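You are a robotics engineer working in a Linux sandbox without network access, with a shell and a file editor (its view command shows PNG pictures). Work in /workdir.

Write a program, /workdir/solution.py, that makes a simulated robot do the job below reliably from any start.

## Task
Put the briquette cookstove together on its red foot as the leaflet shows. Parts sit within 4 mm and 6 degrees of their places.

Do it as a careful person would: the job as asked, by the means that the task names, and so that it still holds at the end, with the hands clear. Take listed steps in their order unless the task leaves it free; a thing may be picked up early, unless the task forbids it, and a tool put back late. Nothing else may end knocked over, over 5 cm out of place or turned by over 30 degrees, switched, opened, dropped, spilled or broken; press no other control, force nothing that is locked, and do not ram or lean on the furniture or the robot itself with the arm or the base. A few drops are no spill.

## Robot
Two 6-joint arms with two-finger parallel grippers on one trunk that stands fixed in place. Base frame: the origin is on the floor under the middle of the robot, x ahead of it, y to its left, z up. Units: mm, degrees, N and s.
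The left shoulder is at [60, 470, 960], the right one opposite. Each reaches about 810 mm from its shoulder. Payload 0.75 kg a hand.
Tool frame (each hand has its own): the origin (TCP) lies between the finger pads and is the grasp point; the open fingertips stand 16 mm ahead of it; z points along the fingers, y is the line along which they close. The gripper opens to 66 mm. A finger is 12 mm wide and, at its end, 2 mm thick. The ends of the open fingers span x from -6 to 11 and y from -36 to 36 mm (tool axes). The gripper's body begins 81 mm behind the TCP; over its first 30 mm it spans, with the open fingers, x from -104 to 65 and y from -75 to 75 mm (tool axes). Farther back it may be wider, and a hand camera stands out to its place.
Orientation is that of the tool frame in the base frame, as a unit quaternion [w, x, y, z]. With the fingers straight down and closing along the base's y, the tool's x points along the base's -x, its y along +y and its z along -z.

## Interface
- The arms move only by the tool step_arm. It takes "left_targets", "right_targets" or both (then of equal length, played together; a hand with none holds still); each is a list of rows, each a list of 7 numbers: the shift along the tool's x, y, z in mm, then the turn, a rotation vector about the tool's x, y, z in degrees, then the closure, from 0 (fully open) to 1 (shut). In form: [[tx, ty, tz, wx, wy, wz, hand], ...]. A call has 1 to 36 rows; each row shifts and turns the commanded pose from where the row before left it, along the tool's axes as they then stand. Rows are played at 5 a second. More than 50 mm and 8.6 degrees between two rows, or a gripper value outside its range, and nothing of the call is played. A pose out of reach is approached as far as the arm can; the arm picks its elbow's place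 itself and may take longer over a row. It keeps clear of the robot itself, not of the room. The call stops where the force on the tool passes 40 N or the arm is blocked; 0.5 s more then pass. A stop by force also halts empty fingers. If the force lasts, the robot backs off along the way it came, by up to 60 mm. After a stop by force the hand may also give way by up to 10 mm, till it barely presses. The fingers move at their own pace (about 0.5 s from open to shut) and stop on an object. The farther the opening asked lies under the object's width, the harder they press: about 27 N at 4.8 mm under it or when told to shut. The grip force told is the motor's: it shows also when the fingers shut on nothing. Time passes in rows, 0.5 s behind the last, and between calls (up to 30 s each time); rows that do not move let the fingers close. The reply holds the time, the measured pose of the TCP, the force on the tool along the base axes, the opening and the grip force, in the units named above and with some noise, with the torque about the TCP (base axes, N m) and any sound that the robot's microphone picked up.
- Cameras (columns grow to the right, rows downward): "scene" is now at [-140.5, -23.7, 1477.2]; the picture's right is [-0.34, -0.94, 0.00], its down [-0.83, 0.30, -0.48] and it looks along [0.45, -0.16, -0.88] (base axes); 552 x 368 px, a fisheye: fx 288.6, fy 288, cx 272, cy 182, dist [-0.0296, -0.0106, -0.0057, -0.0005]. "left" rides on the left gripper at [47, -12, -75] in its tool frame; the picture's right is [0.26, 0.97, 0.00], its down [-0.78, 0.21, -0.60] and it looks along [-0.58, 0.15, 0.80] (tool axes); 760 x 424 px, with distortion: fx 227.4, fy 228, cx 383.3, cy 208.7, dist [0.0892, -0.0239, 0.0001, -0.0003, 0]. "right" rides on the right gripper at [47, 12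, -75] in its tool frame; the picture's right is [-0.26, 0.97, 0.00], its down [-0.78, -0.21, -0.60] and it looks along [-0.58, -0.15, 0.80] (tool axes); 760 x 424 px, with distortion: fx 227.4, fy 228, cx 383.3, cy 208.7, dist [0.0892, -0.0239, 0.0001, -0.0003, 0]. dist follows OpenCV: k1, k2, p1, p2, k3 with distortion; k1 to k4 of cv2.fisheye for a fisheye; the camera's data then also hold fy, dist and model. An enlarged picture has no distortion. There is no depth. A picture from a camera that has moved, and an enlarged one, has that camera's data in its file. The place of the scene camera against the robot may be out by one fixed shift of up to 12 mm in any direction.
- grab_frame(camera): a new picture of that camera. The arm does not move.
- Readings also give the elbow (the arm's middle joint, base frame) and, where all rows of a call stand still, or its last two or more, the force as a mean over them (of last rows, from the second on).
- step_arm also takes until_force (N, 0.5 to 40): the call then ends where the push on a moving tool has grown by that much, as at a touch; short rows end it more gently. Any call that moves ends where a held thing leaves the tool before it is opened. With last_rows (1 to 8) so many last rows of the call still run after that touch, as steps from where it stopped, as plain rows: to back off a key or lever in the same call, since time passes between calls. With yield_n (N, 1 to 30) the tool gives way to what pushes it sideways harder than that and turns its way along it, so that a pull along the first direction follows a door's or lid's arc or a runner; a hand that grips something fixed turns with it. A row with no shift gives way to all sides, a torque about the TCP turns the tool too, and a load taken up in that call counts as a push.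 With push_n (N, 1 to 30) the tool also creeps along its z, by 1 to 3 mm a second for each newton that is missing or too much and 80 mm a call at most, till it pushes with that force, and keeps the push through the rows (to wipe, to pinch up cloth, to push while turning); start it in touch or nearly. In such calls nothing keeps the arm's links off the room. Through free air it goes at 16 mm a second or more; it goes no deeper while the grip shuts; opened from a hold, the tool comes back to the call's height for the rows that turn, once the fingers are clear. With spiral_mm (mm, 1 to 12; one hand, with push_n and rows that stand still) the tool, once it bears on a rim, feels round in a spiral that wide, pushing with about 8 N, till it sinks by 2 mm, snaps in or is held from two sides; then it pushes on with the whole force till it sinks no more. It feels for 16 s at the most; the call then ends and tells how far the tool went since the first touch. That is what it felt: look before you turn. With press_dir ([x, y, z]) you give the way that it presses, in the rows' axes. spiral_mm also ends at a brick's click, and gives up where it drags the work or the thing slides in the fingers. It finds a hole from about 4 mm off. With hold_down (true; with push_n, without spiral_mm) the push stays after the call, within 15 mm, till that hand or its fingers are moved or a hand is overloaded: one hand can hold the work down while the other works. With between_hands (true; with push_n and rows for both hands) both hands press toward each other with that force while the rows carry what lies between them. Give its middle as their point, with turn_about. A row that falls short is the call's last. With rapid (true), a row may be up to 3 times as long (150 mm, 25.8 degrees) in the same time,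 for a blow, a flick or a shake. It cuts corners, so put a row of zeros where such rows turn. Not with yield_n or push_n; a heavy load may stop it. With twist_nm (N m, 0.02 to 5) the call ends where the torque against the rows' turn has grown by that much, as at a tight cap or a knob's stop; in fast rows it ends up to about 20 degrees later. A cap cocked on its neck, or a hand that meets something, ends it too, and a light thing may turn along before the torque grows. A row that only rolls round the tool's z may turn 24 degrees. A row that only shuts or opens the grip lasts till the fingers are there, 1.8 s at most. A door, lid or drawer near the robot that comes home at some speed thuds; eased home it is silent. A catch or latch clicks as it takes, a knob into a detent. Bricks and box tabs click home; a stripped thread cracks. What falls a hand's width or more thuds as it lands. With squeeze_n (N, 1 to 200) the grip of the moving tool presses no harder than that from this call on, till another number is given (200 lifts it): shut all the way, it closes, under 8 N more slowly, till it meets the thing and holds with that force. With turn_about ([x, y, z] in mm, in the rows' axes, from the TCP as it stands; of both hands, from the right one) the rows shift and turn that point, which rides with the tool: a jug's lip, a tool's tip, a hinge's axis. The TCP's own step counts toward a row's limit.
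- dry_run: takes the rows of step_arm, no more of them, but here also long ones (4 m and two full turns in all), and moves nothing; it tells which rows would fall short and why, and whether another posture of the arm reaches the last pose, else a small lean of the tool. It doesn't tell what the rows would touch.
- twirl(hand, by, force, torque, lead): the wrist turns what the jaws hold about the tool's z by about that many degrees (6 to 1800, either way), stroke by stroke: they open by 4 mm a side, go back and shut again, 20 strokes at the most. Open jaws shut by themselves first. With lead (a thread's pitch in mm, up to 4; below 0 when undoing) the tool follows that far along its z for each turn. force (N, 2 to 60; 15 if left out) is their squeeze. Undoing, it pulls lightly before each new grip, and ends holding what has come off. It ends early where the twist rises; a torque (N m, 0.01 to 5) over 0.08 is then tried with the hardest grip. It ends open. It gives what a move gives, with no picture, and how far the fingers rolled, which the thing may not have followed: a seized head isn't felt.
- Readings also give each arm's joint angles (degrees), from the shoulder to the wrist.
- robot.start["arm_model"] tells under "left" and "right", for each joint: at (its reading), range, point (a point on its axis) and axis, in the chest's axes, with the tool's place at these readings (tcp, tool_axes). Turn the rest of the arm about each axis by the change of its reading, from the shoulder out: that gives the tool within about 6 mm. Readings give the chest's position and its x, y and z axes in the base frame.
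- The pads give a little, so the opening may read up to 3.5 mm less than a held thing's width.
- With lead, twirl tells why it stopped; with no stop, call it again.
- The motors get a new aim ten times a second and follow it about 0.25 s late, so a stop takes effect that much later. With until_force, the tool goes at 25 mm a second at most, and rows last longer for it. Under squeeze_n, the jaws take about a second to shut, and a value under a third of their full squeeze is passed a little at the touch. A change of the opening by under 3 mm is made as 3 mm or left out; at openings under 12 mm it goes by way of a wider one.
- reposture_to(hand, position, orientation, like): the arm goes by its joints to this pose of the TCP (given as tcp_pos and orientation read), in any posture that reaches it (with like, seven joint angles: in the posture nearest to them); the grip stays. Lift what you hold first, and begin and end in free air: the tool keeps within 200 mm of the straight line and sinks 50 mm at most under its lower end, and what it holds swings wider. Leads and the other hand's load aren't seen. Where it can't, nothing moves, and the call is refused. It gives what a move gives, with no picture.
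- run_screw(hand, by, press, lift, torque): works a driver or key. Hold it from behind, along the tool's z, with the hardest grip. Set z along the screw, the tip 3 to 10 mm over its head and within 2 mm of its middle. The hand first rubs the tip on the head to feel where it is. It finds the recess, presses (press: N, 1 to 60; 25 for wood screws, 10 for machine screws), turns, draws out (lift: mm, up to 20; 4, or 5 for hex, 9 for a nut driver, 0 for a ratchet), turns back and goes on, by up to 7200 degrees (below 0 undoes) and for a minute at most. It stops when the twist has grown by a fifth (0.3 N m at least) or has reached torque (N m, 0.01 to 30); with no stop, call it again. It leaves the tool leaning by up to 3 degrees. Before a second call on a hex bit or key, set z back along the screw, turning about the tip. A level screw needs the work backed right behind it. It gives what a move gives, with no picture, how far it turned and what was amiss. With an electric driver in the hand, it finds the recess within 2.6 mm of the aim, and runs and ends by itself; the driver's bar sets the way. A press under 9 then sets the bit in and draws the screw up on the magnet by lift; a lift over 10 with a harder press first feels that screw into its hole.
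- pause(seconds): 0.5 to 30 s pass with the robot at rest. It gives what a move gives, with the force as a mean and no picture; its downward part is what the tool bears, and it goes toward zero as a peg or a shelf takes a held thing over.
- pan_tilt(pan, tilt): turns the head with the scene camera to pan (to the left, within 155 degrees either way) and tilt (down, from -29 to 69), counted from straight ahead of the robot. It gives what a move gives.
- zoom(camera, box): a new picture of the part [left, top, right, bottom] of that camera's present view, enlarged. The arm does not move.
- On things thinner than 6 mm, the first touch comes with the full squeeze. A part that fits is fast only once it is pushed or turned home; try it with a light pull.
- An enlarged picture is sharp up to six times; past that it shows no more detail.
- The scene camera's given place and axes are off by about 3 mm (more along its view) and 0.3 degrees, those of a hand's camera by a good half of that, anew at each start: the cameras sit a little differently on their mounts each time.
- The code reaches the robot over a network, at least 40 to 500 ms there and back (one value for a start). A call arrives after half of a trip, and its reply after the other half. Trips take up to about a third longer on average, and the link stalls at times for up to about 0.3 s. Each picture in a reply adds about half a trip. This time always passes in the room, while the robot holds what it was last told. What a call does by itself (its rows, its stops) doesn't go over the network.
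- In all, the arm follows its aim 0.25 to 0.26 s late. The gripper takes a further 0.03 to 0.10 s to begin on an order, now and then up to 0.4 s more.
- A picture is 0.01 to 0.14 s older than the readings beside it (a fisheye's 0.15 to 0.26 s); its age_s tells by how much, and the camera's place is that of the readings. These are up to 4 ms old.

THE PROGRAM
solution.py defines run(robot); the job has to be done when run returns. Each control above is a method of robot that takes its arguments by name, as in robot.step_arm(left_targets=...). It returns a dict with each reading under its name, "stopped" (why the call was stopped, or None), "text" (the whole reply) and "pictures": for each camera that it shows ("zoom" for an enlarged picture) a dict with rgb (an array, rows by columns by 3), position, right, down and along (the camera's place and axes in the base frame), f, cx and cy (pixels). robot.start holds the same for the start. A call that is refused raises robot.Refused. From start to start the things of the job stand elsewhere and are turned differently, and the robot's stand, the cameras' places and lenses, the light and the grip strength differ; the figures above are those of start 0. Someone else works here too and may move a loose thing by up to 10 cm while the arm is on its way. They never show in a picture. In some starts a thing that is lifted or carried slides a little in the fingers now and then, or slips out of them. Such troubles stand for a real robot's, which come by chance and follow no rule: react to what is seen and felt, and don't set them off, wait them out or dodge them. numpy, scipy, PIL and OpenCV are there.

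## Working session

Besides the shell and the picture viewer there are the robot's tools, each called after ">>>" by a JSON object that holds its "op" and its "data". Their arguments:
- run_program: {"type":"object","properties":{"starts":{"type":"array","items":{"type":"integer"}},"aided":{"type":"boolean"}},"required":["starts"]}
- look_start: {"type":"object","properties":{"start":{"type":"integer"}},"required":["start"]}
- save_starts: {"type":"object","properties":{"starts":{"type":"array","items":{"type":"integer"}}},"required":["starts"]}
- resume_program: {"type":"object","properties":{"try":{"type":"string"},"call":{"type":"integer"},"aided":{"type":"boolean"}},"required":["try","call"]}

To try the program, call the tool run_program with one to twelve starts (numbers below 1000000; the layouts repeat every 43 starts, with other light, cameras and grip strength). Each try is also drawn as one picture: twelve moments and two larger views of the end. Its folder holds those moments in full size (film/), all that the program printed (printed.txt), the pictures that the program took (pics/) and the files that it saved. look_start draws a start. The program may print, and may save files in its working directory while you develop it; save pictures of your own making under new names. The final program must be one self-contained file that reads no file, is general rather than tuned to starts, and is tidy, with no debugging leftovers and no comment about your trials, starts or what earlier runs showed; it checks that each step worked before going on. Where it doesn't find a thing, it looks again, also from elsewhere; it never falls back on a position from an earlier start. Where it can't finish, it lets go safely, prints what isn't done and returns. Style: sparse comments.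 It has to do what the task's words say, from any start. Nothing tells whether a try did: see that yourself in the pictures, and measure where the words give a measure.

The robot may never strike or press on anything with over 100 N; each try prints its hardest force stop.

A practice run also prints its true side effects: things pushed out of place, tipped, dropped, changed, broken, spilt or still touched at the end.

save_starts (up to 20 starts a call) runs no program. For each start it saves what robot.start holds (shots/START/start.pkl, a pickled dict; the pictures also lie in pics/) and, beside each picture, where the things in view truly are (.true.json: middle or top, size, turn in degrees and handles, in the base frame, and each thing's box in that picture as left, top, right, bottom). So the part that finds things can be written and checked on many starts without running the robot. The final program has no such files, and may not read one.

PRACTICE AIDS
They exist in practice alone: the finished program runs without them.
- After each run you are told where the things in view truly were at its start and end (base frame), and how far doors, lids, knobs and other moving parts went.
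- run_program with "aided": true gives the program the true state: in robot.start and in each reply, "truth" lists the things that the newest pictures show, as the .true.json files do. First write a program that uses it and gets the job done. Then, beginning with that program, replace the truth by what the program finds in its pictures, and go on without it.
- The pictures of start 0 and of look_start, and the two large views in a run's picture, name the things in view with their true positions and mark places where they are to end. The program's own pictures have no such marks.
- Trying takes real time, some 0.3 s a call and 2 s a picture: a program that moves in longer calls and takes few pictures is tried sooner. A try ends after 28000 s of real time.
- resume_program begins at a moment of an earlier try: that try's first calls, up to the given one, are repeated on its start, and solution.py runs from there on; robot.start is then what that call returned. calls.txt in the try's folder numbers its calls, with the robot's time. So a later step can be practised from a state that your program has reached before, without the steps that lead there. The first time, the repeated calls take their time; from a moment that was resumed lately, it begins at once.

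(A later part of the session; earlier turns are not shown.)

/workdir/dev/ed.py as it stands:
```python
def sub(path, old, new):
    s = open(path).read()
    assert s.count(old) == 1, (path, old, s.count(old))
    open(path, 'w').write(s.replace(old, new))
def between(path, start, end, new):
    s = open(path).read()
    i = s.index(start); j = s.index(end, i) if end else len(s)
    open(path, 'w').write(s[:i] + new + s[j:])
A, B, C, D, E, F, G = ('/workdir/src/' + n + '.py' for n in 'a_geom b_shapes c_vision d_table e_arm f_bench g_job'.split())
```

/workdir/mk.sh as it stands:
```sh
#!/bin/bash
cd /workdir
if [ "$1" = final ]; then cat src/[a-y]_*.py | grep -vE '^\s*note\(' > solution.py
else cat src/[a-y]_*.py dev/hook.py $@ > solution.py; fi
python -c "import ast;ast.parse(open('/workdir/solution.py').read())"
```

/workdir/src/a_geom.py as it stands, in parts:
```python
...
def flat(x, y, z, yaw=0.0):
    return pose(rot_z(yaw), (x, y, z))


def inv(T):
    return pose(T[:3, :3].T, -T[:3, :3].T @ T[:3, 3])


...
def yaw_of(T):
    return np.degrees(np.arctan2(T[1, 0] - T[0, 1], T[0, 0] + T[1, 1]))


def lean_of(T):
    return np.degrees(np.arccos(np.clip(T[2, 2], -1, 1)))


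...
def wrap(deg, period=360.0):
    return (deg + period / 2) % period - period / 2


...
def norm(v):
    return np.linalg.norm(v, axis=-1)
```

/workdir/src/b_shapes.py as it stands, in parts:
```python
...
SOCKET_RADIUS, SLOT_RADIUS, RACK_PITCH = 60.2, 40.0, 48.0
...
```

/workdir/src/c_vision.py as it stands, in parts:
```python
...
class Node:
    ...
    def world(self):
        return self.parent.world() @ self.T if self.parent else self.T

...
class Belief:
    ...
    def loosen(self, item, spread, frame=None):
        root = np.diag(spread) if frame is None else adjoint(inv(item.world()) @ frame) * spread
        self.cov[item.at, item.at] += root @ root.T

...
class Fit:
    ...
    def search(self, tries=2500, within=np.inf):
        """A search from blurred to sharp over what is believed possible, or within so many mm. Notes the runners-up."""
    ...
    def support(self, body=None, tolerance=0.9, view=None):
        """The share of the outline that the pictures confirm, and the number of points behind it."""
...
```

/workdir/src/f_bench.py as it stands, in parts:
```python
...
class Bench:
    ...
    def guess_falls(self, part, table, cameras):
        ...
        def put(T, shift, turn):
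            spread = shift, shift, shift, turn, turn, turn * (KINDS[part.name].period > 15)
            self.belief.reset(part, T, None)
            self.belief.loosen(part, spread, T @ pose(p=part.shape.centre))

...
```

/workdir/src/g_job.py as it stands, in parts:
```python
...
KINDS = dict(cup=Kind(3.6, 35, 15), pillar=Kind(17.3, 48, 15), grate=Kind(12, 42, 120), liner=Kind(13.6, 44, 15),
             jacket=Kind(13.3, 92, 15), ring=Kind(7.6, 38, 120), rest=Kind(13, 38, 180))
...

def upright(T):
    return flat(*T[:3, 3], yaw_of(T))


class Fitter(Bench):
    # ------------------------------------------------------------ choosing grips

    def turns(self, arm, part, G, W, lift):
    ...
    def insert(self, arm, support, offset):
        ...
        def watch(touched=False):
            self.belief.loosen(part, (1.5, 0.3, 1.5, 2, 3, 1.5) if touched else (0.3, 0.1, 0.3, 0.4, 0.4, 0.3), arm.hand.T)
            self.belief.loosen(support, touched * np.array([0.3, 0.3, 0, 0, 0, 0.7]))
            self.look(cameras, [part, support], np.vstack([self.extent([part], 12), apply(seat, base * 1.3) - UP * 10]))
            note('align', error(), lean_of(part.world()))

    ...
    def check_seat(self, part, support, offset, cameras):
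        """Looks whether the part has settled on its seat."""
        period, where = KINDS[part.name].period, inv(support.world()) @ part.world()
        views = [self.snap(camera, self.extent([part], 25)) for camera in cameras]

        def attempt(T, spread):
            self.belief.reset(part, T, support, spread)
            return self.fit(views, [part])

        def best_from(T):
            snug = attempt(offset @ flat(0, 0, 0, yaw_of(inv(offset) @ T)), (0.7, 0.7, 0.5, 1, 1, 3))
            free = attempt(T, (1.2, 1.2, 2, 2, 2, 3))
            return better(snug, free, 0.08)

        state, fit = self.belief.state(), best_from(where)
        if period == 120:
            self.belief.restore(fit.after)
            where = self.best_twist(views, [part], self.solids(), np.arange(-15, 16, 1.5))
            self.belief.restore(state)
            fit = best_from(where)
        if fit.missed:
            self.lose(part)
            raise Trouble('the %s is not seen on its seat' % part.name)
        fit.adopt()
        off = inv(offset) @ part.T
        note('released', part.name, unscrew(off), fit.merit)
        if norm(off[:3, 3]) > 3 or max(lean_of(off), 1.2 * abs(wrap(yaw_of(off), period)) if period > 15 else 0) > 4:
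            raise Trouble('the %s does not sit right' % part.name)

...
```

```bash
cd /workdir && sed -n '/plan .* ring/,$p' runs/036_start106/log.txt | cut -c1-190 | head -150; cat src/a_geom.py
```

```text
484  551 plan right ring 0.65 width 44 low 18 tilt 27.0
486  558    look106 ring [5.9] |r 1.00/122 d1.9,0.1 all 1.00 m1.00 firm 0.96
489  560    look107 ring [1.4] |r 0.99/122 d0.7,0.1 all 0.99 m0.99 firm 0.94
492  564 at grip [-0.6 -0.5 -0.8]
496  568    look108 ring [7.5] |r 0.98/110 d0.9,0.2 all 0.98 m0.98 firm 0.93
496  568 held [ 0.2 -0.7 -0.5 -0.2 -0.   0. ] 43.7
497  572 STOPPED stopped in row 9 (right hand): the held thing left the tool; the commanded pose is now the measured one
497  572 TROUBLE the right arm was stopped in row 9 (right hand): the held thing left the tool; the commanded pose is now the measured one 
511  594 find ring [ 708.9 -488.4  755.5] 0.0 0.9 0.0 283.2 0.81
514  594 plan right ring 0.65 width 44 low 18 tilt 27.0
516  602    look109 ring [5.8] |r 1.00/121 d1.4,0.2 all 1.00 m1.00 firm 0.96
519  605    look110 ring [1.5] |r 1.00/122 d0.5,0.1 all 1.00 m1.00 firm 0.94
522  608 at grip [0.2 0.3 0.6]
523  610 draw in 588.71 [18.7 -0.1 -3. ] 57.58
527  616    look111 ring [7.5] |r 0.99/113 d0.6,0.4 all 0.99 m0.99 firm 0.89
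527  616 held [-0.1 -0.2 -0.5 -0.4 -0.1 -0. ] 43.7
532  634    look112 ring+jacket [1.5, 3.8] |r 0.44/113 d1.9,0.5|l 1.00/147 d3.7,0.3|r 0.56/9 d2.2,0.4|l 0.96/170 d1.4,0.2 all 0.90 m0.85 firm 0.63 0.87
532  634    look113 jacket [11.4] |r 1.00/7 d1.1,0.1 all 1.00 m0.80 firm 1.00
532  634    look114 jacket [12.7] |l 0.96/181 d1.3,0.2 all 0.96 m0.96 firm 0.89
532  634    look115 ring+jacket [20.7, 22.4] |r 0.93/115 d4.9,0.7|l 1.00/149 d4.3,0.8|r 1.00/10 d2.7,0.5|l 0.96/170 d0.2,0.2 all 0.97 m0.96 firm 0.94 0.89
532  634 align [ 0.1  0.6 34.2] 1.04
537  644    look116 ring+jacket [1.4, 2.1] |r 0.91/115 d0.2,0.2|l 0.91/149 d0.4,0.1|r 1.00/5 d0.6,2.6|l 0.92/140 d0.1,2.7 all 0.93 m0.92 firm 0.85 0.80
537  644 align [-2.1  1.5 22.7] 0.14
541  647    look117 ring+jacket [1.4, 1.9] |r 0.92/115 d0.1,0.1|l 0.86/146 d0.5,0.0|r 1.00/4 d0.5,0.1|l 0.86/117 d0.1,0.0 all 0.92 m0.89 firm 0.85 0.72
541  647 align [-1.8  0.5 13. ] 0.38
543  650    down [0.  0.6 9.7] [1.3 1.6 0.5]
544  650    down [0.3 0.  5.8] [0.9 2.1 0.2]
545  652    down [ 0.7 -0.5  3.3] [ 0.9  1.3 -0.7]
546  652    down [ 0.5 -0.7 -0.4] [-1.6 -2.1  0.1]
548  652    look118 ring+jacket [7.5, 7.7] |r 0.92/115 d0.0,0.1|l 0.99/136 d0.3,0.1|r 0.00/0 d0.2,0.1|l 1.00/28 d0.6,0.0 all 0.97 m0.97 firm 0.87 1.00
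548  652 align [-0.8 -0.1  0. ] 0.14
553  657    look119 ring [5.8, 5.3] |r 0.88/112 d1.1,0.2|l 0.99/154 d0.8,0.1 all 0.96 m0.95 firm 0.79
553  657    look120 ring [7.7, 7.5] |r 0.88/112 d0.4,0.2|l 0.99/154 d0.2,0.1 all 0.96 m0.95 firm 0.80
553  657    look121 ring [5.8, 5.3] |r 0.88/112 d1.1,0.1|l 0.99/154 d0.8,0.1 all 0.96 m0.95 firm 0.79
553  657    look122 ring [7.7, 7.5] |r 0.88/112 d0.5,0.1|l 0.99/154 d0.3,0.1 all 0.96 m0.95 firm 0.80
553  657 released ring [ 0.4  0.5  0.1  0.   0.  -0. ] 0.95
556  657 plan right rest 2.95 width 42 low 28 tilt 36.0
558  665    look123 rest [5.3] |r 0.99/104 d2.6,0.1 all 0.88 m0.94 firm 0.94
562  669    look124 rest [1.5] |r 0.98/121 d0.6,0.3 all 0.90 m0.94 firm 0.94
565  672 at grip [-0.5  0.2  0.6]
568  676    look125 rest [5.8] |r 0.99/169 d1.0,1.5 all 0.90 m0.95 firm 0.95
568  676 held [-0.9  0.3 -0.4 -0.3  1.3 -0.7] 41.0
572  686    look126 rest+ring [1.4, 3.1] |r 0.98/170 d0.2,0.6|l 0.99/165 d1.5,0.6|r 0.93/75 d1.8,0.1|l 0.99/78 d0.7,0.2 all 0.98 m0.97 firm 0.94 0.78
572  686 align [-2.9  2.1 34.5] 1.68
576  689    look127 rest+ring [1.1, 1.7] |r 0.94/170 d0.1,0.2|l 0.98/165 d0.4,0.1|r 0.93/75 d0.3,0.0|l 0.99/79 d0.1,0.1 all 0.97 m0.96 firm 0.91 0.75
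576  689 align [-1.1 -0.5 23.1] 0.19
581  692    look128 rest+ring [1.1, 1.7] |r 0.96/170 d0.1,0.1|l 0.97/165 d0.3,0.1|r 0.91/70 d0.2,0.0|l 0.97/72 d0.1,0.0 all 0.97 m0.96 firm 0.93 0.70
581  692 align [-2.3  0.9 15.7] 0.31
583  694    down [ 1.4 -0.5 12.4] [3.7 2.  3.2]
584  696    down [ 0.6  0.3 11.2] [3.3 0.8 3.4]
585  696    down [ 0.9 -0.1  7.1] [5.3 2.4 2.4]
586  697    down [ 0.7 -0.7  2.8] [5.  3.4 3.5]
587  698    down [ 0.8 -0.7 -0.7] [9.8 5.7 7. ]
589  698    look129 rest+ring [5.7, 5.8] |r 0.94/124 d0.1,0.2|l 0.97/115 d0.3,0.3|r 0.80/60 d1.0,0.1|l 0.96/74 d0.7,0.2 all 0.95 m0.93 firm 0.90 0.69
589  698 align [-0.  -0.1  0.2] 0.19
594  704    look130 rest [3.3, 2.9] |r 0.91/124 d0.8,0.4|l 0.97/144 d0.2,0.5 all 0.96 m0.95 firm 0.88
594  704    look131 rest [5.0, 4.8] |r 0.91/124 d0.6,0.4|l 0.97/144 d0.2,0.5 all 0.96 m0.95 firm 0.88
594  704 released rest [-0.   0.1  0.1  0.1  0.2 -0.2] 0.95
597  704 plan right rest 1.53 width 42 low 28 tilt 18.0
599  708    look132 rest [5.4] |r 1.00/128 d1.3,0.5 all 1.00 m1.00 firm 1.00
602  711    look133 rest [1.4] |r 1.00/124 d0.3,0.2 all 1.00 m1.00 firm 1.00
605  715 at grip [-0.7 -1.2  0.3]
608  718    look134 rest [5.8] |r 1.00/165 d1.2,2.0 all 0.97 m0.99 firm 1.00
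608  718 held [-1.1  0.2 -0.3 -1.1  1.7 -0.2] 41.0
615  745    look135 rest+ring [1.3, 3.4] |r 1.00/165 d0.3,0.4|l 0.92/155 d2.1,0.4|r 0.80/44 d1.9,0.1|l 1.00/130 d2.2,0.3 all 0.96 m0.95 firm 0.82 0.87
615  745 align [-5.8  1.5 34.6] 1.11
619  748    look136 rest+ring [1.1, 1.7] |r 0.96/165 d0.2,0.2|l 0.91/150 d0.3,0.2|r 0.83/48 d0.2,0.0|l 0.99/132 d0.2,0.0 all 0.95 m0.94 firm 0.87 0.88
619  748 align [ 0.4  0.8 25.1] 0.36
624  751    look137 rest+ring [1.1, 1.6] |r 0.95/165 d0.2,0.3|l 0.92/150 d0.6,0.3|r 0.73/41 d0.5,0.1|l 1.00/130 d0.3,0.1 all 0.95 m0.94 firm 0.88 0.84
624  751 align [-1.1  1.4 17.4] 0.41
629  756    down [ 0.4 -0.8 14.3] [7.  8.8 0.5]
630  758    down [-0.5 -1.1 11.9] [ 7.1 10.8  1.9]
631  758    down [ 0.3 -0.4  4.6] [3.  2.5 3.3]
632  759    down [ 0.1 -0.7 -0.5] [-0.6 -0.9  4.4]
634  759    look138 rest+ring [5.6, 5.9] |r 0.97/119 d0.2,0.4|l 0.97/102 d0.1,0.4|r 0.77/56 d0.4,0.1|l 0.98/119 d0.6,0.0 all 0.96 m0.94 firm 0.90 0.79
634  759 align [-0.4  0.3 -0. ] 0.33
639  764    look139 rest [3.3, 2.9] |r 0.95/121 d0.4,0.2|l 0.95/144 d0.0,0.2 all 0.96 m0.95 firm 0.85
639  764    look140 rest [5.0, 4.8] |r 0.95/121 d0.7,0.4|l 0.95/144 d0.4,0.4 all 0.95 m0.95 firm 0.85
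639  764 released rest [ 0.3  0.1 -0.  -0.  -0.   0.1] 0.95
642  764 plan right rest 0.08 width 6 low 24 tilt 9.0
644  771    look141 rest [5.5] |r 0.92/131 d1.5,0.4 all 0.95 m0.90 firm 0.51
648  775    look142 rest [1.5] |r 0.96/130 d0.2,0.4 all 0.98 m0.97 firm 0.88
651  778 at grip [0.4 0.2 0.6]
654  782    look143 rest [5.6] |r 0.98/115 d0.9,0.7 all 0.99 m0.99 firm 0.93
654  782 held [-0.9  0.2 -0.1  0.3  0.6  0.2] 5.1
659  793    look144 rest+ring [1.6, 3.0] |r 0.97/115 d0.4,0.2|l 0.91/149 d2.2,0.2|r 0.96/110 d1.8,0.1|l 0.99/80 d0.8,0.1 all 0.95 m0.95 firm 0.82 0.91
659  793 align [-2.3  2.8 35.6] 1.17
663  796    look145 rest+ring [1.1, 1.7] |r 0.98/115 d0.1,0.1|l 0.89/149 d0.3,0.0|r 0.97/103 d0.4,0.0|l 0.99/79 d0.2,0.0 all 0.96 m0.94 firm 0.78 0.95
663  796 align [-0.7  0.2 24.2] 0.21
667  798    look146 rest+ring [1.1, 1.5] |r 0.98/114 d0.1,0.2|l 0.95/135 d0.2,0.2|r 0.97/102 d0.2,0.0|l 0.99/75 d0.0,0.0 all 0.97 m0.97 firm 0.91 0.92
667  798 align [-0.1  0.9 17.3] 0.25
668  800    down [ 0.4  0.7 14.1] [1.6 1.2 2.5]
669  801    down [1.  0.  9.4] [-3.2 -3.5  0.2]
670  802    down [ 0.3 -1.1  5.7] [3.1 1.9 4. ]
671  803    down [ 0.6 -0.2  3.4] [1.8 1.2 3.5]
672  804    down [ 0.8 -0.4 -0.2] [4.1 3.2 9. ]
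674  804    look147 rest+ring [5.4, 5.6] |r 0.99/81 d0.4,0.4|l 0.99/78 d0.6,0.5|r 0.98/81 d0.5,0.2|l 1.00/62 d0.6,0.2 all 0.97 m0.98 firm 0.97 0.97
674  804 align [-0.6  0.1  0.1] 0.59
680  810    look148 rest [3.4, 2.9] |r 0.98/130 d0.6,0.1|l 0.98/124 d0.5,0.1 all 0.96 m0.97 firm 0.95
680  810    look149 rest [5.0, 4.8] |r 0.98/130 d0.3,0.4|l 0.99/124 d0.2,0.4 all 0.96 m0.97 firm 0.93
680  810 released rest [-0.1 -0.3  0.2 -0.   0.1  0. ] 0.97
686  826    look150 ring [6.0, 6.1] |l 0.94/135 d0.6,0.2|r 0.98/130 d0.5,0.2 all 0.94 m0.95 firm 0.91
686  826    look151 ring [7.8, 7.9] |l 0.94/135 d0.4,0.2|r 0.98/130 d0.7,0.2 all 0.94 m0.95 firm 0.91
686  826    look152 ring [6.0, 6.1] |l 0.94/135 d0.6,0.2|r 0.98/130 d0.5,0.2 all 0.93 m0.95 firm 0.91
686  826    look153 ring [7.8, 7.9] |l 0.94/135 d0.4,0.2|r 0.98/130 d0.3,0.2 all 0.93 m0.95 firm 0.91
686  826 released ring [ 0.5  0.4 -0.1 -0.  -0.  -0.4] 0.95
688  826    look154 rest [2.9, 2.9] |l 0.97/144 d0.3,0.3|r 0.79/144 d0.2,0.3 all 0.92 m0.90 firm 0.68
688  826    look155 rest [4.8, 4.8] |l 0.97/144 d0.1,0.3|r 0.80/144 d0.1,0.3 all 0.92 m0.90 firm 0.69
688  826 released rest [ 0.   0.2  0.1  0.2  0.1 -0.2] 0.9
690  826    look156 rest [2.8, 2.8] |l 0.96/145 d0.4,0.3|r 0.97/146 d0.4,0.3 all 0.92 m0.94 firm 0.89
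690  826    look157 rest [4.7, 4.7] |l 0.96/145 d0.1,0.3|r 0.97/146 d0.1,0.3 all 0.92 m0.94 firm 0.92
690  826 released rest [ 0.3  0.2 -0.1 -0.1 -0.1 -0.1] 0.94
692  826    look158 rest [2.9, 2.8] |l 0.77/146 d0.3,0.2|r 0.99/145 d0.1,0.2 all 0.93 m0.91 firm 0.69
692  826    look159 rest [4.7, 4.7] |l 0.77/146 d0.3,0.1|r 0.99/145 d0.1,0.1 all 0.93 m0.91 firm 0.69
692  826 released rest [ 0.  -0.2  0.   0.2  0.1  0.1] 0.91
694  840 left [-0.1 -0.   0.1  0.8  1.2  2.3  1.   5.5  2.9] [ 1.9 -0.1  2.5  0.2 -0.1  0. ] [-0.8 -0.4 -0.4  1.3  0.7 -1.1]
694  840 right [ 0.   0.2 -0.3  0.2 -0.7 -2.9 -3.4  1.3  2.1] [ 0.7  2.2 -1.1  0.2  0.1  0.1] [ 0.3  0.9 -0.6  0.   0.1  0.2]
694  840 foot [414.  -21.1 740.    0.    0.   19. ]
694  840 grate [414.  -21.1 806.8   0.1   0.1  18.8]
694  840 block [525.9 295.3 740.   -0.   -0.   38.1]
694  840 pillar [402.4 -80.1 754.6   0.3  -0.1  48.8]
694  840 pillar [470.9  -1.2 754.7   0.3  -0.2  48.7]
694  840 pillar [368.3  18.8 754.8   0.7   0.2   3.6]
694  840 holder [ 505.5 -313.3  740.    -0.    -0.  -164.8]
694  840 rest [ 451.4   -9.7  917.     0.1   -0.5 -164.5]
694  840 rest [383.8   7.7 916.9   0.1   0.  135.6]
694  840 rest [ 402.9  -59.   917.1    0.1   -0.2 -104.2]
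694  840 liner [414.7 -20.6 811.5   0.    0.3 -19.6]
694  840 jacket [413.6 -20.5 811.7  -0.1   0.   46. ]
694  840 cup [414.1 -20.4 754.1  -0.2   0.  -41.1]
694  840 ring [412.9 -20.3 904.   -0.    0.1 135.7]
694  840 real 1086.46 cpu 104.29
"""Assembles the ring briquette cookstove.

Parts are located by fitting their edges in the cameras' pictures, in one filter that also learns the arms' errors.
The foot is slid to where both arms reach it; then each part is lined up under two cameras, lowered in and checked.
"""
from collections import Counter, namedtuple
from contextlib import suppress
from itertools import chain, product

import cv2
import numpy as np
from scipy.linalg import eigh
from scipy.spatial import ConvexHull
from scipy.spatial.transform import Rotation

TABLE = 740.0
UP = np.array([0.0, 0.0, 1.0])


# ---------------------------------------------------------------- geometry

def rotvec(v):
    return cv2.Rodrigues(np.asarray(v, float).reshape(3, 1))[0]


def turn_of(R):
    return Rotation.from_matrix(R).as_rotvec()


def rot_z(deg):
    c, s = np.cos(np.radians(deg)), np.sin(np.radians(deg))
    return np.array([[c, -s, 0], [s, c, 0], [0, 0, 1.0]])


def rot_y(deg):
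    c, s = np.cos(np.radians(deg)), np.sin(np.radians(deg))
    return np.array([[c, 0, s], [0, 1.0, 0], [-s, 0, c]])


def pose(R=None, p=(0, 0, 0)):
    T = np.eye(4)
    T[:3, 3] = p
    if R is not None:
        T[:3, :3] = R
    return T


def flat(x, y, z, yaw=0.0):
    return pose(rot_z(yaw), (x, y, z))


def inv(T):
    return pose(T[:3, :3].T, -T[:3, :3].T @ T[:3, 3])


def screw(d):
    return pose(rotvec(np.radians(d[3:])), d[:3])


def unscrew(T):
    return np.r_[T[:3, 3], np.degrees(turn_of(T[:3, :3]))]


def adjoint(T):
    R = T[:3, :3]
    return np.block([[R, np.radians(np.cross(T[:3, 3], R.T).T)], [np.zeros((3, 3)), R]])


def apply(T, P):
    return np.asarray(P, float) @ T[:3, :3].T + T[:3, 3]


def shifted(T, d):
    return pose(T[:3, :3], T[:3, 3] + d)


def yaw_of(T):
    return np.degrees(np.arctan2(T[1, 0] - T[0, 1], T[0, 0] + T[1, 1]))


def lean_of(T):
    return np.degrees(np.arccos(np.clip(T[2, 2], -1, 1)))


def bearing(d):
    return np.degrees(np.arctan2(d[1], d[0]))


def polar(r, deg, z=0.0):
    return np.array([r * np.cos(np.radians(deg)), r * np.sin(np.radians(deg)), z])


def wrap(deg, period=360.0):
    return (deg + period / 2) % period - period / 2


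def unit(v):
    return v / (np.linalg.norm(v, axis=-1, keepdims=True) + 1e-12)


def norm(v):
    return np.linalg.norm(v, axis=-1)
```

```bash
cd /workdir && export OMP_NUM_THREADS=1 OPENBLAS_NUM_THREADS=1 && cat > /tmp/rel.py <<'E'
import glob,re,numpy as np
from scipy.spatial.transform import Rotation as Ro
D={}
for f in sorted(sum([glob.glob('/workdir/runs/%s_start*/log.txt'%r) for r in ('028','034','035','036','038')],[])):
    for l in open(f):
        m=re.search(r'released (\w+) \[(.*)\]',l)
        if m:
            v=np.array(m[2].split(),float); R=Ro.from_rotvec(np.radians(v[3:])).as_matrix()
            per={'ring':120,'grate':120,'rest':180}.get(m[1],0)
            yaw=np.degrees(np.arctan2(R[1,0]-R[0,1],R[0,0]+R[1,1])); tw=abs((yaw+per/2)%per-per/2) if per else 0
            D.setdefault(m[1],[]).append((np.linalg.norm(v[:3]),np.degrees(np.arccos(min(R[2,2],1))),tw,np.linalg.norm(v[:3])+np.radians(tw)*40))
for k,v in D.items():
    v=np.array(v); print(k,len(v)); print(np.round(np.percentile(v,(50,90,97,100),axis=0),1))
E
python /tmp/rel.py; grep -n "def reset" -A14 src/c_vision.py; grep -n "def attach" -A14 src/c_vision.py
```

```text
cup 52
[[1.  0.2 0.  1. ]
 [1.3 0.4 0.  1.3]
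 [1.6 0.5 0.  1.6]
 [1.7 0.5 0.  1.7]]
pillar 156
[[0.3 0.3 0.  0.3]
 [0.6 0.6 0.  0.6]
 [0.7 0.6 0.  0.7]
 [0.8 0.7 0.  0.8]]
grate 52
[[0.5 0.1 0.1 0.5]
 [0.6 0.2 0.2 0.8]
 [0.7 0.3 0.4 0.8]
 [0.9 0.4 0.4 0.9]]
liner 52
[[0.8 0.4 0.  0.8]
 [1.1 0.7 0.  1.1]
 [1.3 0.8 0.  1.3]
 [1.3 0.9 0.  1.3]]
jacket 52
[[0.8 0.2 0.  0.8]
 [1.  0.4 0.  1. ]
 [1.2 0.5 0.  1.2]
 [1.2 0.6 0.  1.2]]
ring 103
[[0.7 0.1 0.4 1.1]
 [1.  0.4 2.2 2.4]
 [1.1 0.5 2.9 2.8]
 [1.1 0.8 4.6 3.7]]
rest 302
[[0.3 0.2 0.2 0.4]
 [0.4 0.4 0.6 0.8]
 [0.5 0.6 0.9 0.9]
 [1.2 2.  1.5 1.6]]
43:    def reset(self, node, T, parent, spread=(0,) * 6):
44-        node.T, node.parent = T.copy(), parent
45-        self.cov[node.at] = self.cov[:, node.at] = 0
46-        self.loosen(node, spread)
47-
48-    def twist(self, node, frame):
49-        """How the node moves with each estimated quantity, told in the given frame."""
50-        G = np.zeros((6, len(self.cov)))
51-        while node:
52-            if node.at:
53-                G[:, node.at] += adjoint(inv(frame) @ node.world())
54-            node = node.parent
55-        return G
56-
57-    def between(self, node, other, frame=None):
69:    def attach(self, node, parent):
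70-        self.replace(node, self.between(node, parent))
71-        node.T, node.parent = inv(parent.world()) @ node.world() if parent else node.world(), parent
72-
73-    def state(self):
74-        return self.cov.copy(), [dict(vars(item)) for item in self.items]
75-
76-    def restore(self, state):
77-        self.cov = state[0].copy()
78-        for item, values in zip(self.items, state[1]):
79-            vars(item).update(values)
80-
81-    def nudge(self, x):
82-        for item in self.items:
83-            item.nudge(x[item.at])
```

```bash
cd /workdir && python - <<'E'
exec(open('/workdir/dev/ed.py').read())
sub(G, """            self.belief.loosen(support, touched * np.array([0.3, 0.3, 0, 0, 0, 0.7]))
""", """            self.belief.loosen(support, touched * np.array([0.3, 0.3, 0, 0, 0, 0.7 * shows_turn(support)]))
""")
sub(G, """        \"\"\"Looks whether the part has settled on its seat.\"\"\"
        period, where = KINDS[part.name].period, inv(support.world()) @ part.world()
""", """        \"\"\"Looks whether the part has settled on its seat. A round part keeps its turn, so the ring's counts from the foot.\"\"\"
        period, where, turn = KINDS[part.name].period, inv(support.world()) @ part.world(), 3 * shows_turn(part)
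""")
sub(G, "(0.7, 0.7, 0.5, 1, 1, 3))", "(0.7, 0.7, 0.5, 1, 1, turn))")
sub(G, "attempt(T, (1.2, 1.2, 2, 2, 2, 3))", "attempt(T, (1.2, 1.2, 2, 2, 2, turn))")
sub(G, """        if norm(off[:3, 3]) > 3 or max(lean_of(off), 1.2 * abs(wrap(yaw_of(off), period)) if period > 15 else 0) > 4:
""", """        twist = np.radians(abs(wrap(yaw_of(off), period))) * shows_turn(part)
        if norm(off[:3, 3]) + twist * SLOT_RADIUS > 2.8 or lean_of(off) > 4:
""")
sub(G, """def upright(T):
    return flat(*T[:3, 3], yaw_of(T))
""", """def upright(T):
    return flat(*T[:3, 3], yaw_of(T))


def shows_turn(part):
    return part.name not in KINDS or KINDS[part.name].period > 15
""")
sub(F, "turn * (KINDS[part.name].period > 15)", "turn * shows_turn(part)")
E
grep -n "stir" src/*.py; sed -n 1,42p src/c_vision.py; sed -n 56,70p src/c_vision.py
```

```text
src/c_vision.py:39:    def stir(self, node, shift, turn):
src/f_bench.py:118:        self.belief.stir(thing, shift, turn)
src/f_bench.py:197:            self.belief.stir(thing, 0.15, 0.1)
src/f_bench.py:207:            self.belief.stir(thing, 3, 2)
src/g_job.py:116:            self.belief.stir(base, 3, 1)
src/g_job.py:154:            self.belief.stir(part.parent, 2, 1.5)


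# ---------------------------------------------------------------- pictures and pose fitting

class Node:
    """A frame that rides on its parent, with or without a shape."""

    def __init__(self, name, T=np.eye(4), parent=None, shape=None):
        self.name, self.T, self.parent, self.shape = name, T.copy(), parent, shape
        self.at = None

    def world(self):
        return self.parent.world() @ self.T if self.parent else self.T

    def rides_on(self, other):
        return self is other or (self.parent is not None and self.parent.rides_on(other))

    def nudge(self, d):
        self.T = self.T @ screw(d)


class Belief:
    """The joint covariance of all that is estimated. A frame counts six: mm and degrees about its own axes."""

    def __init__(self):
        self.cov, self.items = np.zeros((0, 0)), []

    def add(self, item, spread):
        item.at = slice(len(self.cov), len(self.cov) + len(spread))
        self.cov = np.pad(self.cov, (0, len(spread)))
        self.items.append(item)
        self.loosen(item, spread)
        return item

    def loosen(self, item, spread, frame=None):
        root = np.diag(spread) if frame is None else adjoint(inv(item.world()) @ frame) * spread
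        self.cov[item.at, item.at] += root @ root.T

    def stir(self, node, shift, turn):
        """Allows for a slide and a turn on the level."""
        self.loosen(node, (shift, shift, 0, 0, 0, turn), pose(p=apply(node.world(), node.shape.centre)))


    def between(self, node, other, frame=None):
        frame = node.world() if frame is None else frame
        return self.twist(node, frame) - self.twist(other, frame)

    def spread(self, node, other):
        G = self.between(node, other)
        return np.sqrt(np.maximum(np.diag(G @ self.cov @ G.T), 0))

    def replace(self, node, G):
        self.cov[node.at] = G @ self.cov
        self.cov[:, node.at] = self.cov @ G.T

    def attach(self, node, parent):
        self.replace(node, self.between(node, parent))
```

```bash
cd /workdir && ./mk.sh && python dev/unused.py | tail -5; rm -rf bak/src_039; cp -r src bak/src_039; df -h /workdir | tail -1
```

```text
unused attrs {'__setstate__', '__getstate__'}
_logged_fit unused {'t0'}
restore unused {'s', 'persistent_load'}
restore UNDEFINED {'U'}
persistent_id unused {'s'}
/dev/vda        252G   32G   50G  40% /
```

>>> {"op": "run_program", "data": {"starts": [36,37,73,74,75,76,77,78,79,80,81,82]}}

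```text
start 36: the program ran to its end; ended at 928 s after 599 calls; force stops 0; side effects: none; picture: runs/039_start36/film.png
truly, at the start (base frame, mm): stove foot middle [458.0, -74.0, 756.0], turned -89.0 degrees; ash cup middle [442.0, 97.0, 751.0], turned 160.0 degrees; pillar middle [327.0, 351.0, 778.0], turned -66.0 degrees; pillar middle [347.0, 307.0, 778.0], turned -66.0 degrees; pillar middle [366.0, 263.0, 778.0], turned -66.0 degrees; grate middle [580.0, 102.0, 749.0], turned 14.0 degrees; clay liner middle [464.0, 271.0, 776.0], turned 90.0 degrees; stove jacket middle [480.0, -288.0, 790.0], turned 81.0 degrees; top ring middle [569.0, -445.0, 755.0], turned 15.0 degrees; pot rest middle [356.0, -255.0, 770.0], turned -112.0 degrees; pot rest middle [338.0, -300.0, 770.0], turned -112.0 degrees; pot rest middle [320.0, -344.0, 770.0], turned -112.0 degrees; pillar block middle [347.0, 307.0, 753.0], turned -66.0 degrees; slotted holder middle [338.0, -300.0, 751.0], turned -112.0 degrees
truly, at the end (base frame, mm): stove foot middle [397.0, -33.0, 756.0], turned -69.0 degrees; ash cup middle [398.0, -34.0, 765.0], turned 116.0 degrees; pillar middle [350.0, 5.0, 786.0], turned -90.0 degrees; pillar middle [453.0, -12.0, 786.0], turned -158.0 degrees; grate middle [389.0, -27.0, 815.0], turned 51.0 degrees; clay liner middle [397.0, -34.0, 847.0], turned 97.0 degrees; stove jacket middle [396.0, -33.0, 861.0], turned 75.0 degrees; top ring middle [397.0, -33.0, 918.0], turned 51.0 degrees; pot rest middle [434.0, -19.0, 936.0], turned -69.0 degrees; pot rest middle [366.0, -8.0, 936.0], turned -129.0 degrees; pot rest middle [391.0, -73.0, 936.0], turned -9.0 degrees; pillar block middle [349.0, 308.0, 753.0], turned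 -66.0 degrees; slotted holder middle [335.0, -305.0, 751.0], turned -111.0 degrees
Setback at the ring: the ring is not seen where it should be.
Setback at the ring: the right arm was stopped in row 7 (right hand): the held thing left the tool.
The stove is assembled.

start 37: the program ran to its end; ended at 830 s after 581 calls; force stops 0; side effects: none; picture: runs/039_start37/film.png
truly, at the start (base frame, mm): stove foot middle [381.0, -158.0, 756.0], turned -164.0 degrees; ash cup middle [565.0, -167.0, 751.0], turned -59.0 degrees; pillar middle [335.0, 195.0, 778.0], turned -66.0 degrees; pillar middle [355.0, 151.0, 778.0], turned -66.0 degrees; pillar middle [375.0, 108.0, 778.0], turned -66.0 degrees; grate middle [527.0, 79.0, 749.0], turned -73.0 degrees; clay liner middle [406.0, 287.0, 776.0], turned 5.0 degrees; stove jacket middle [543.0, -334.0, 790.0], turned 8.0 degrees; top ring middle [501.0, -484.0, 755.0], turned 170.0 degrees; pot rest middle [317.0, -399.0, 770.0], turned -76.0 degrees; pot rest middle [329.0, -445.0, 770.0], turned -76.0 degrees; pot rest middle [340.0, -492.0, 770.0], turned -76.0 degrees; pillar block middle [355.0, 151.0, 753.0], turned -66.0 degrees; slotted holder middle [329.0, -445.0, 751.0], turned -76.0 degrees
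truly, at the end (base frame, mm): stove foot middle [352.0, -60.0, 756.0], turned -129.0 degrees; ash cup middle [351.0, -62.0, 765.0], turned -38.0 degrees; pillar middle [361.0, -1.0, 786.0], turned -68.0 degrees; pillar middle [296.0, -82.0, 786.0], turned -83.0 degrees; grate middle [359.0, -67.0, 815.0], turned -129.0 degrees; stove jacket middle [352.0, -62.0, 861.0], turned 44.0 degrees; top ring middle [351.0, -62.0, 918.0], turned -129.0 degrees; pot rest middle [314.0, -77.0, 936.0], turned -69.0 degrees; pot rest middle [382.0, -88.0, 936.0], turned 51.0 degrees; pot rest middle [357.0, -23.0, 936.0], turned -9.0 degrees; slotted holder middle [331.0, -445.0, 751.0], turned -77.0 degrees
The stove is assembled.

start 73: the program ran to its end; ended at 962 s after 591 calls; force stops 0; side effects: none; picture: runs/039_start73/film.png
truly, at the start (base frame, mm): stove foot middle [499.0, 5.0, 756.0], turned -101.0 degrees; ash cup middle [322.0, 48.0, 751.0], turned -61.0 degrees; pillar middle [373.0, 397.0, 778.0], turned -97.0 degrees; pillar middle [368.0, 349.0, 778.0], turned -97.0 degrees; pillar middle [363.0, 301.0, 778.0], turned -97.0 degrees; grate middle [512.0, 190.0, 749.0], turned 97.0 degrees; clay liner middle [520.0, 320.0, 776.0], turned -82.0 degrees; stove jacket middle [311.0, -86.0, 790.0], turned -13.0 degrees; top ring middle [480.0, -373.0, 755.0], turned 155.0 degrees; pot rest middle [275.0, -228.0, 770.0], turned -68.0 degrees; pot rest middle [293.0, -272.0, 770.0], turned -68.0 degrees; pot rest middle [311.0, -317.0, 770.0], turned -68.0 degrees; pillar block middle [368.0, 349.0, 753.0], turned -97.0 degrees; slotted holder middle [293.0, -272.0, 751.0], turned -68.0 degrees; leaflet middle [708.0, 11.0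, 873.0], turned -91.0 degrees
truly, at the end (base frame, mm): stove foot middle [434.0, -24.0, 756.0], turned -118.0 degrees; grate middle [434.0, -14.0, 815.0], turned 2.0 degrees; stove jacket middle [434.0, -23.0, 861.0], turned 6.0 degrees; top ring middle [434.0, -22.0, 918.0], turned 121.0 degrees; pot rest middle [433.0, 18.0, 936.0], turned -178.0 degrees; pot rest middle [469.0, -41.0, 936.0], turned -119.0 degrees; pot rest middle [399.0, -43.0, 936.0], turned -59.0 degrees; pillar block middle [370.0, 347.0, 753.0], turned -95.0 degrees; slotted holder middle [293.0, -272.0, 751.0], turned -68.0 degrees
The stove is assembled.

start 74: the program ran to its end; ended at 897 s after 616 calls; force stops 0; side effects: none; picture: runs/039_start74/film.png
truly, at the start (base frame, mm): stove foot middle [512.0, 62.0, 756.0], turned -111.0 degrees; ash cup middle [283.0, 235.0, 751.0], turned 75.0 degrees; grate middle [525.0, 256.0, 749.0], turned -177.0 degrees; clay liner middle [402.0, 426.0, 776.0], turned -95.0 degrees; stove jacket middle [417.0, -156.0, 790.0], turned -76.0 degrees; top ring middle [572.0, -305.0, 755.0], turned -129.0 degrees; pot rest middle [276.0, -101.0, 770.0], turned -76.0 degrees; pot rest middle [288.0, -147.0, 770.0], turned -76.0 degrees; pot rest middle [300.0, -194.0, 770.0], turned -76.0 degrees; pillar block middle [287.0, 396.0, 753.0], turned -88.0 degrees; slotted holder middle [288.0, -147.0, 751.0], turned -76.0 degrees
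truly, at the end (base frame, mm): stove foot middle [382.0, -6.0, 756.0], turned -119.0 degrees; ash cup middle [382.0, -7.0, 765.0], turned 165.0 degrees; pillar middle [330.0, -37.0, 786.0], turned -45.0 degrees; pillar middle [381.0, 54.0, 786.0], turned -104.0 degrees; pillar middle [434.0, -35.0, 786.0], turned -49.0 degrees; grate middle [374.0, -11.0, 815.0], turned 121.0 degrees; clay liner middle [382.0, -7.0, 847.0], turned 160.0 degrees; stove jacket middle [383.0, -6.0, 861.0], turned -28.0 degrees; top ring middle [384.0, -5.0, 918.0], turned -119.0 degrees; pot rest middle [419.0, -25.0, 936.0], turned -119.0 degrees; pot rest middle [350.0, -26.0, 936.0], turned -59.0 degrees; pot rest middle [383.0, 35.0, 936.0], turned 1.0 degrees; pillar block middle [292.0, 395.0, 753.0], turned -88.0 degrees
Setback at the pillar: the left arm was stopped in row 7 (left hand): the held thing left the tool.
The stove is assembled.

start 75: the program ran to its end; ended at 1134 s after 570 calls; force stops 0; side effects: none; picture: runs/039_start75/film.png
truly, at the start (base frame, mm): stove foot middle [488.0, -4.0, 756.0], turned -91.0 degrees; ash cup middle [295.0, 270.0, 751.0], turned -85.0 degrees; pillar middle [409.0, 286.0, 778.0], turned -71.0 degrees; pillar middle [425.0, 241.0, 778.0], turned -71.0 degrees; pillar middle [440.0, 195.0, 778.0], turned -71.0 degrees; grate middle [576.0, 250.0, 749.0], turned -22.0 degrees; clay liner middle [441.0, 419.0, 776.0], turned 107.0 degrees; stove jacket middle [575.0, -194.0, 790.0], turned 100.0 degrees; top ring middle [660.0, -382.0, 755.0], turned 95.0 degrees; pot rest middle [402.0, -139.0, 770.0], turned -80.0 degrees; pot rest middle [411.0, -187.0, 770.0], turned -80.0 degrees; pot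 rest middle [419.0, -234.0, 770.0], turned -80.0 degrees; pillar block middle [425.0, 241.0, 753.0], turned -71.0 degrees; slotted holder middle [411.0, -187.0, 751.0], turned -80.0 degrees
truly, at the end (base frame, mm): stove foot middle [408.0, -21.0, 756.0], turned -138.0 degrees; grate middle [415.0, -28.0, 815.0], turned -137.0 degrees; stove jacket middle [408.0, -20.0, 861.0], turned 144.0 degrees; top ring middle [409.0, -20.0, 918.0], turned 102.0 degrees; pot rest middle [370.0, -28.0, 936.0], turned -78.0 degrees; pot rest middle [421.0, 19.0, 936.0], turned -18.0 degrees; pot rest middle [436.0, -49.0, 936.0], turned -138.0 degrees
The stove is assembled.

start 76: the program ran to its end; ended at 1078 s after 587 calls; force stops 0; side effects: none; picture: runs/039_start76/film.png
truly, at the start (base frame, mm): stove foot middle [526.0, -5.0, 756.0], turned -18.0 degrees; ash cup middle [305.0, 136.0, 751.0], turned -29.0 degrees; pillar middle [360.0, 404.0, 778.0], turned -76.0 degrees; pillar middle [371.0, 358.0, 778.0], turned -76.0 degrees; pillar middle [383.0, 311.0, 778.0], turned -76.0 degrees; grate middle [555.0, 186.0, 749.0], turned 14.0 degrees; clay liner middle [581.0, 365.0, 776.0], turned -58.0 degrees; stove jacket middle [488.0, -203.0, 790.0], turned -175.0 degrees; top ring middle [583.0, -421.0, 755.0], turned -11.0 degrees; pot rest middle [348.0, -146.0, 770.0], turned -92.0 degrees; pot rest middle [346.0, -194.0, 770.0], turned -92.0 degrees; pot rest middle [345.0, -242.0, 770.0], turned -92.0 degrees; slotted holder middle [346.0, -194.0, 751.0], turned -92.0 degrees; pillar block middle [371.0, 358.0, 753.0], turned -76.0 degrees
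truly, at the end (base frame, mm): stove foot middle [424.0, -20.0, 756.0], turned -21.0 degrees; ash cup middle [425.0, -19.0, 765.0], turned -49.0 degrees; grate middle [428.0, -10.0, 815.0], turned -21.0 degrees; clay liner middle [425.0, -19.0, 847.0], turned -138.0 degrees; stove jacket middle [423.0, -19.0, 861.0], turned 165.0 degrees; top ring middle [423.0, -19.0, 918.0], turned 100.0 degrees; pot rest middle [436.0, 19.0, 936.0], turned -20.0 degrees; pot rest middle [448.0, -49.0, 936.0], turned -140.0 degrees; pot rest middle [383.0, -25.0, 936.0], turned -80.0 degrees; pillar block middle [373.0, 357.0, 753.0], turned -76.0 degrees
Setback at the cup: the cup is not seen where it should be.
The stove is assembled.

start 77: the program ran to its end; ended at 831 s after 593 calls; force stops 0; side effects: none; picture: runs/039_start77/film.png
truly, at the start (base frame, mm): stove foot middle [621.0, -78.0, 756.0], turned -78.0 degrees; ash cup middle [393.0, 309.0, 751.0], turned 82.0 degrees; pillar middle [475.0, 338.0, 778.0], turned -90.0 degrees; pillar middle [475.0, 290.0, 778.0], turned -90.0 degrees; pillar middle [475.0, 242.0, 778.0], turned -90.0 degrees; grate middle [606.0, 167.0, 749.0], turned 38.0 degrees; clay liner middle [636.0, 385.0, 776.0], turned 136.0 degrees; stove jacket middle [674.0, -297.0, 790.0], turned -107.0 degrees; top ring middle [612.0, -451.0, 755.0], turned -109.0 degrees; pot rest middle [491.0, -298.0, 770.0], turned -97.0 degrees; pot rest middle [485.0, -346.0, 770.0], turned -97.0 degrees; pot rest middle [479.0, -394.0, 770.0], turned -97.0 degrees; pillar block middle [475.0, 290.0, 753.0], turned -90.0 degrees; slotted holder middle [485.0, -346.0, 751.0], turned -97.0 degrees
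truly, at the end (base frame, mm): stove foot middle [452.0, -22.0, 756.0], turned -49.0 degrees; ash cup middle [452.0, -21.0, 765.0], turned -12.0 degrees; pillar middle [396.0, -2.0, 786.0], turned -125.0 degrees; pillar middle [464.0, -81.0, 786.0], turned -172.0 degrees; grate middle [443.0, -19.0, 815.0], turned 71.0 degrees; clay liner middle [453.0, -22.0, 847.0], turned 119.0 degrees; stove jacket middle [452.0, -21.0, 861.0], turned -69.0 degrees; top ring middle [452.0, -20.0, 918.0], turned -49.0 degrees; pot rest middle [482.0, 6.0, 936.0], turned -49.0 degrees; pot rest middle [414.0, -7.0, 936.0], turned -109.0 degrees; pot rest middle [460.0, -59.0, 936.0], turned -169.0 degrees; slotted holder middle [487.0, -344.0, 751.0], turned -97.0 degrees
The stove is assembled.

start 78: the program ran to its end; ended at 1045 s after 606 calls; force stops 0; side effects: none; picture: runs/039_start78/film.png
truly, at the start (base frame, mm): stove foot middle [409.0, -92.0, 756.0], turned -101.0 degrees; ash cup middle [584.0, -5.0, 751.0], turned 163.0 degrees; pillar middle [385.0, 176.0, 778.0], turned -68.0 degrees; pillar middle [403.0, 131.0, 778.0], turned -68.0 degrees; pillar middle [421.0, 87.0, 778.0], turned -68.0 degrees; grate middle [661.0, 228.0, 749.0], turned -58.0 degrees; clay liner middle [436.0, 318.0, 776.0], turned 166.0 degrees; stove jacket middle [625.0, -240.0, 790.0], turned 151.0 degrees; top ring middle [512.0, -477.0, 755.0], turned -164.0 degrees; pot rest middle [456.0, -246.0, 770.0], turned -78.0 degrees; pot rest middle [466.0, -292.0, 770.0], turned -78.0 degrees; pot rest middle [477.0, -339.0, 770.0], turned -78.0 degrees; pillar block middle [403.0, 131.0, 753.0], turned -68.0 degrees; slotted holder middle [466.0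, -292.0, 751.0], turned -78.0 degrees
truly, at the end (base frame, mm): stove foot middle [369.0, -48.0, 756.0], turned -83.0 degrees; ash cup middle [369.0, -46.0, 765.0], turned 109.0 degrees; pillar middle [333.0, 0.0, 786.0], turned -86.0 degrees; pillar middle [346.0, -103.0, 786.0], turned -58.0 degrees; grate middle [379.0, -46.0, 815.0], turned -83.0 degrees; stove jacket middle [370.0, -48.0, 861.0], turned -143.0 degrees; top ring middle [371.0, -48.0, 918.0], turned -84.0 degrees; pot rest middle [411.0, -43.0, 936.0], turned -84.0 degrees; pot rest middle [348.0, -15.0, 936.0], turned 36.0 degrees; pot rest middle [355.0, -84.0, 936.0], turned -24.0 degrees; slotted holder middle [466.0, -292.0, 751.0], turned -78.0 degrees
Setback at the grate: the grate is not seen where it should be.
The stove is assembled.

start 79: the program ran to its end; ended at 829 s after 567 calls; force stops 0; side effects: none; picture: runs/039_start79/film.png
truly, at the start (base frame, mm): stove foot middle [458.0, -74.0, 756.0], turned -89.0 degrees; ash cup middle [442.0, 97.0, 751.0], turned 160.0 degrees; pillar middle [327.0, 351.0, 778.0], turned -66.0 degrees; pillar middle [347.0, 307.0, 778.0], turned -66.0 degrees; pillar middle [366.0, 263.0, 778.0], turned -66.0 degrees; grate middle [580.0, 102.0, 749.0], turned 14.0 degrees; clay liner middle [464.0, 271.0, 776.0], turned 90.0 degrees; stove jacket middle [480.0, -289.0, 790.0], turned 81.0 degrees; top ring middle [569.0, -445.0, 755.0], turned 15.0 degrees; pot rest middle [356.0, -255.0, 770.0], turned -112.0 degrees; pot rest middle [338.0, -300.0, 770.0], turned -112.0 degrees; pot rest middle [320.0, -344.0, 770.0], turned -112.0 degrees; slotted holder middle [338.0, -300.0, 751.0], turned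 -112.0 degrees; pillar block middle [347.0, 307.0, 753.0], turned -66.0 degrees
truly, at the end (base frame, mm): stove foot middle [415.0, -36.0, 756.0], turned -74.0 degrees; ash cup middle [415.0, -37.0, 765.0], turned 116.0 degrees; grate middle [407.0, -29.0, 815.0], turned 46.0 degrees; clay liner middle [415.0, -36.0, 847.0], turned 119.0 degrees; stove jacket middle [415.0, -37.0, 861.0], turned 53.0 degrees; top ring middle [414.0, -36.0, 918.0], turned 46.0 degrees; pot rest middle [453.0, -25.0, 936.0], turned -74.0 degrees; pot rest middle [385.0, -8.0, 936.0], turned -134.0 degrees; pot rest middle [404.0, -75.0, 936.0], turned -14.0 degrees; pillar block middle [353.0, 307.0, 753.0], turned -64.0 degrees; slotted holder middle [336.0, -305.0, 751.0], turned -111.0 degrees
The stove is assembled.

start 80: the program ran to its end; ended at 890 s after 566 calls; force stops 0; side effects: none; picture: runs/039_start80/film.png
truly, at the start (base frame, mm): stove foot middle [381.0, -158.0, 756.0], turned -164.0 degrees; ash cup middle [565.0, -167.0, 751.0], turned -59.0 degrees; pillar middle [335.0, 195.0, 778.0], turned -66.0 degrees; pillar middle [355.0, 151.0, 778.0], turned -66.0 degrees; pillar middle [375.0, 108.0, 778.0], turned -66.0 degrees; grate middle [527.0, 79.0, 749.0], turned -73.0 degrees; clay liner middle [406.0, 287.0, 776.0], turned 5.0 degrees; stove jacket middle [543.0, -334.0, 790.0], turned 8.0 degrees; top ring middle [501.0, -484.0, 755.0], turned 170.0 degrees; pot rest middle [317.0, -399.0, 770.0], turned -76.0 degrees; pot rest middle [329.0, -445.0, 770.0], turned -76.0 degrees; pot rest middle [340.0, -492.0, 770.0], turned -76.0 degrees; pillar block middle [355.0, 151.0, 753.0], turned -66.0 degrees;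 slotted holder middle [329.0, -445.0, 751.0], turned -76.0 degrees; leaflet middle [787.0, -267.0, 873.0], turned -88.0 degrees
truly, at the end (base frame, mm): stove foot middle [351.0, -64.0, 756.0], turned -128.0 degrees; ash cup middle [350.0, -65.0, 765.0], turned -37.0 degrees; pillar middle [360.0, -5.0, 786.0], turned -83.0 degrees; pillar middle [295.0, -86.0, 786.0], turned -38.0 degrees; grate middle [359.0, -70.0, 815.0], turned -129.0 degrees; stove jacket middle [351.0, -64.0, 861.0], turned 44.0 degrees; top ring middle [350.0, -64.0, 918.0], turned -128.0 degrees; pot rest middle [312.0, -79.0, 936.0], turned -67.0 degrees; pot rest middle [382.0, -88.0, 936.0], turned -128.0 degrees; pot rest middle [355.0, -24.0, 936.0], turned -8.0 degrees; slotted holder middle [329.0, -446.0, 751.0], turned -76.0 degrees
Setback at the ring: the ring is not seen where it should be.
The stove is assembled.

start 81: the program ran to its end; ended at 1046 s after 650 calls; force stops 0; side effects: none; picture: runs/039_start81/film.png
truly, at the start (base frame, mm): stove foot middle [588.0, 16.0, 756.0], turned 15.0 degrees; ash cup middle [402.0, 526.0, 751.0], turned -1.0 degrees; pillar middle [487.0, 368.0, 778.0], turned -99.0 degrees; pillar middle [479.0, 321.0, 778.0], turned -99.0 degrees; pillar middle [472.0, 273.0, 778.0], turned -99.0 degrees; grate middle [388.0, 68.0, 749.0], turned 176.0 degrees; clay liner middle [592.0, 227.0, 776.0], turned 173.0 degrees; stove jacket middle [502.0, -174.0, 790.0], turned -12.0 degrees; top ring middle [613.0, -489.0, 755.0], turned 137.0 degrees; pot rest middle [382.0, -215.0, 770.0], turned -92.0 degrees; pot rest middle [381.0, -263.0, 770.0], turned -92.0 degrees; pot rest middle [379.0, -311.0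, 770.0], turned -92.0 degrees; slotted holder middle [381.0, -263.0, 751.0], turned -92.0 degrees; pillar block middle [479.0, 321.0, 753.0], turned -99.0 degrees
truly, at the end (base frame, mm): stove foot middle [418.0, -26.0, 756.0], turned -15.0 degrees; pillar middle [433.0, 32.0, 786.0], turned -149.0 degrees; grate middle [424.0, -33.0, 815.0], turned -135.0 degrees; clay liner middle [418.0, -27.0, 847.0], turned 144.0 degrees; stove jacket middle [418.0, -26.0, 861.0], turned -26.0 degrees; top ring middle [417.0, -25.0, 918.0], turned -134.0 degrees; pot rest middle [426.0, 14.0, 936.0], turned -14.0 degrees; pot rest middle [446.0, -53.0, 936.0], turned -134.0 degrees; pot rest middle [379.0, -36.0, 936.0], turned -74.0 degrees; pillar block middle [480.0, 321.0, 753.0], turned -98.0 degrees; slotted holder middle [379.0, -263.0, 751.0], turned -91.0 degrees
Setback at the pillar: the grate has been moved.
Setback at the pillar: the grate has been moved.
The stove is assembled.

start 82: the program ran to its end; ended at 1191 s after 643 calls; force stops 0; side effects: none; picture: runs/039_start82/film.png
truly, at the start (base frame, mm): stove foot middle [599.0, -54.0, 756.0], turned 7.0 degrees; ash cup middle [437.0, -49.0, 751.0], turned 118.0 degrees; pillar middle [433.0, 219.0, 778.0], turned -94.0 degrees; pillar middle [429.0, 171.0, 778.0], turned -94.0 degrees; pillar middle [426.0, 123.0, 778.0], turned -94.0 degrees; grate middle [641.0, 145.0, 749.0], turned -173.0 degrees; clay liner middle [454.0, 373.0, 776.0], turned -4.0 degrees; stove jacket middle [658.0, -241.0, 790.0], turned 82.0 degrees; top ring middle [640.0, -412.0, 755.0], turned 103.0 degrees; pot rest middle [491.0, -421.0, 770.0], turned -110.0 degrees; pot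 rest middle [475.0, -466.0, 770.0], turned -110.0 degrees; pillar block middle [429.0, 171.0, 753.0], turned -94.0 degrees; slotted holder middle [491.0, -421.0, 751.0], turned -110.0 degrees
truly, at the end (base frame, mm): stove foot middle [454.0, -31.0, 756.0], turned -37.0 degrees; ash cup middle [455.0, -30.0, 765.0], turned 112.0 degrees; pillar middle [394.0, -23.0, 786.0], turned -111.0 degrees; pillar middle [491.0, 17.0, 786.0], turned -68.0 degrees; pillar middle [477.0, -86.0, 786.0], turned -157.0 degrees; grate middle [458.0, -40.0, 815.0], turned -157.0 degrees; clay liner middle [455.0, -31.0, 847.0], turned 5.0 degrees; stove jacket middle [454.0, -30.0, 861.0], turned 89.0 degrees; top ring middle [455.0, -29.0, 918.0], turned -157.0 degrees; pot rest middle [478.0, 3.0, 936.0], turned -37.0 degrees; pot rest middle [471.0, -66.0, 936.0], turned -157.0 degrees; pot rest middle [415.0, -24.0, 936.0], turned -97.0 degrees; slotted holder middle [491.0, -420.0, 751.0], turned -109.0 degrees
Setback at the pillar: the left arm was stopped in row 7 (left hand): the held thing left the tool.
Setback at the jacket: the jacket is not seen where it should be.
The stove is assembled.
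```

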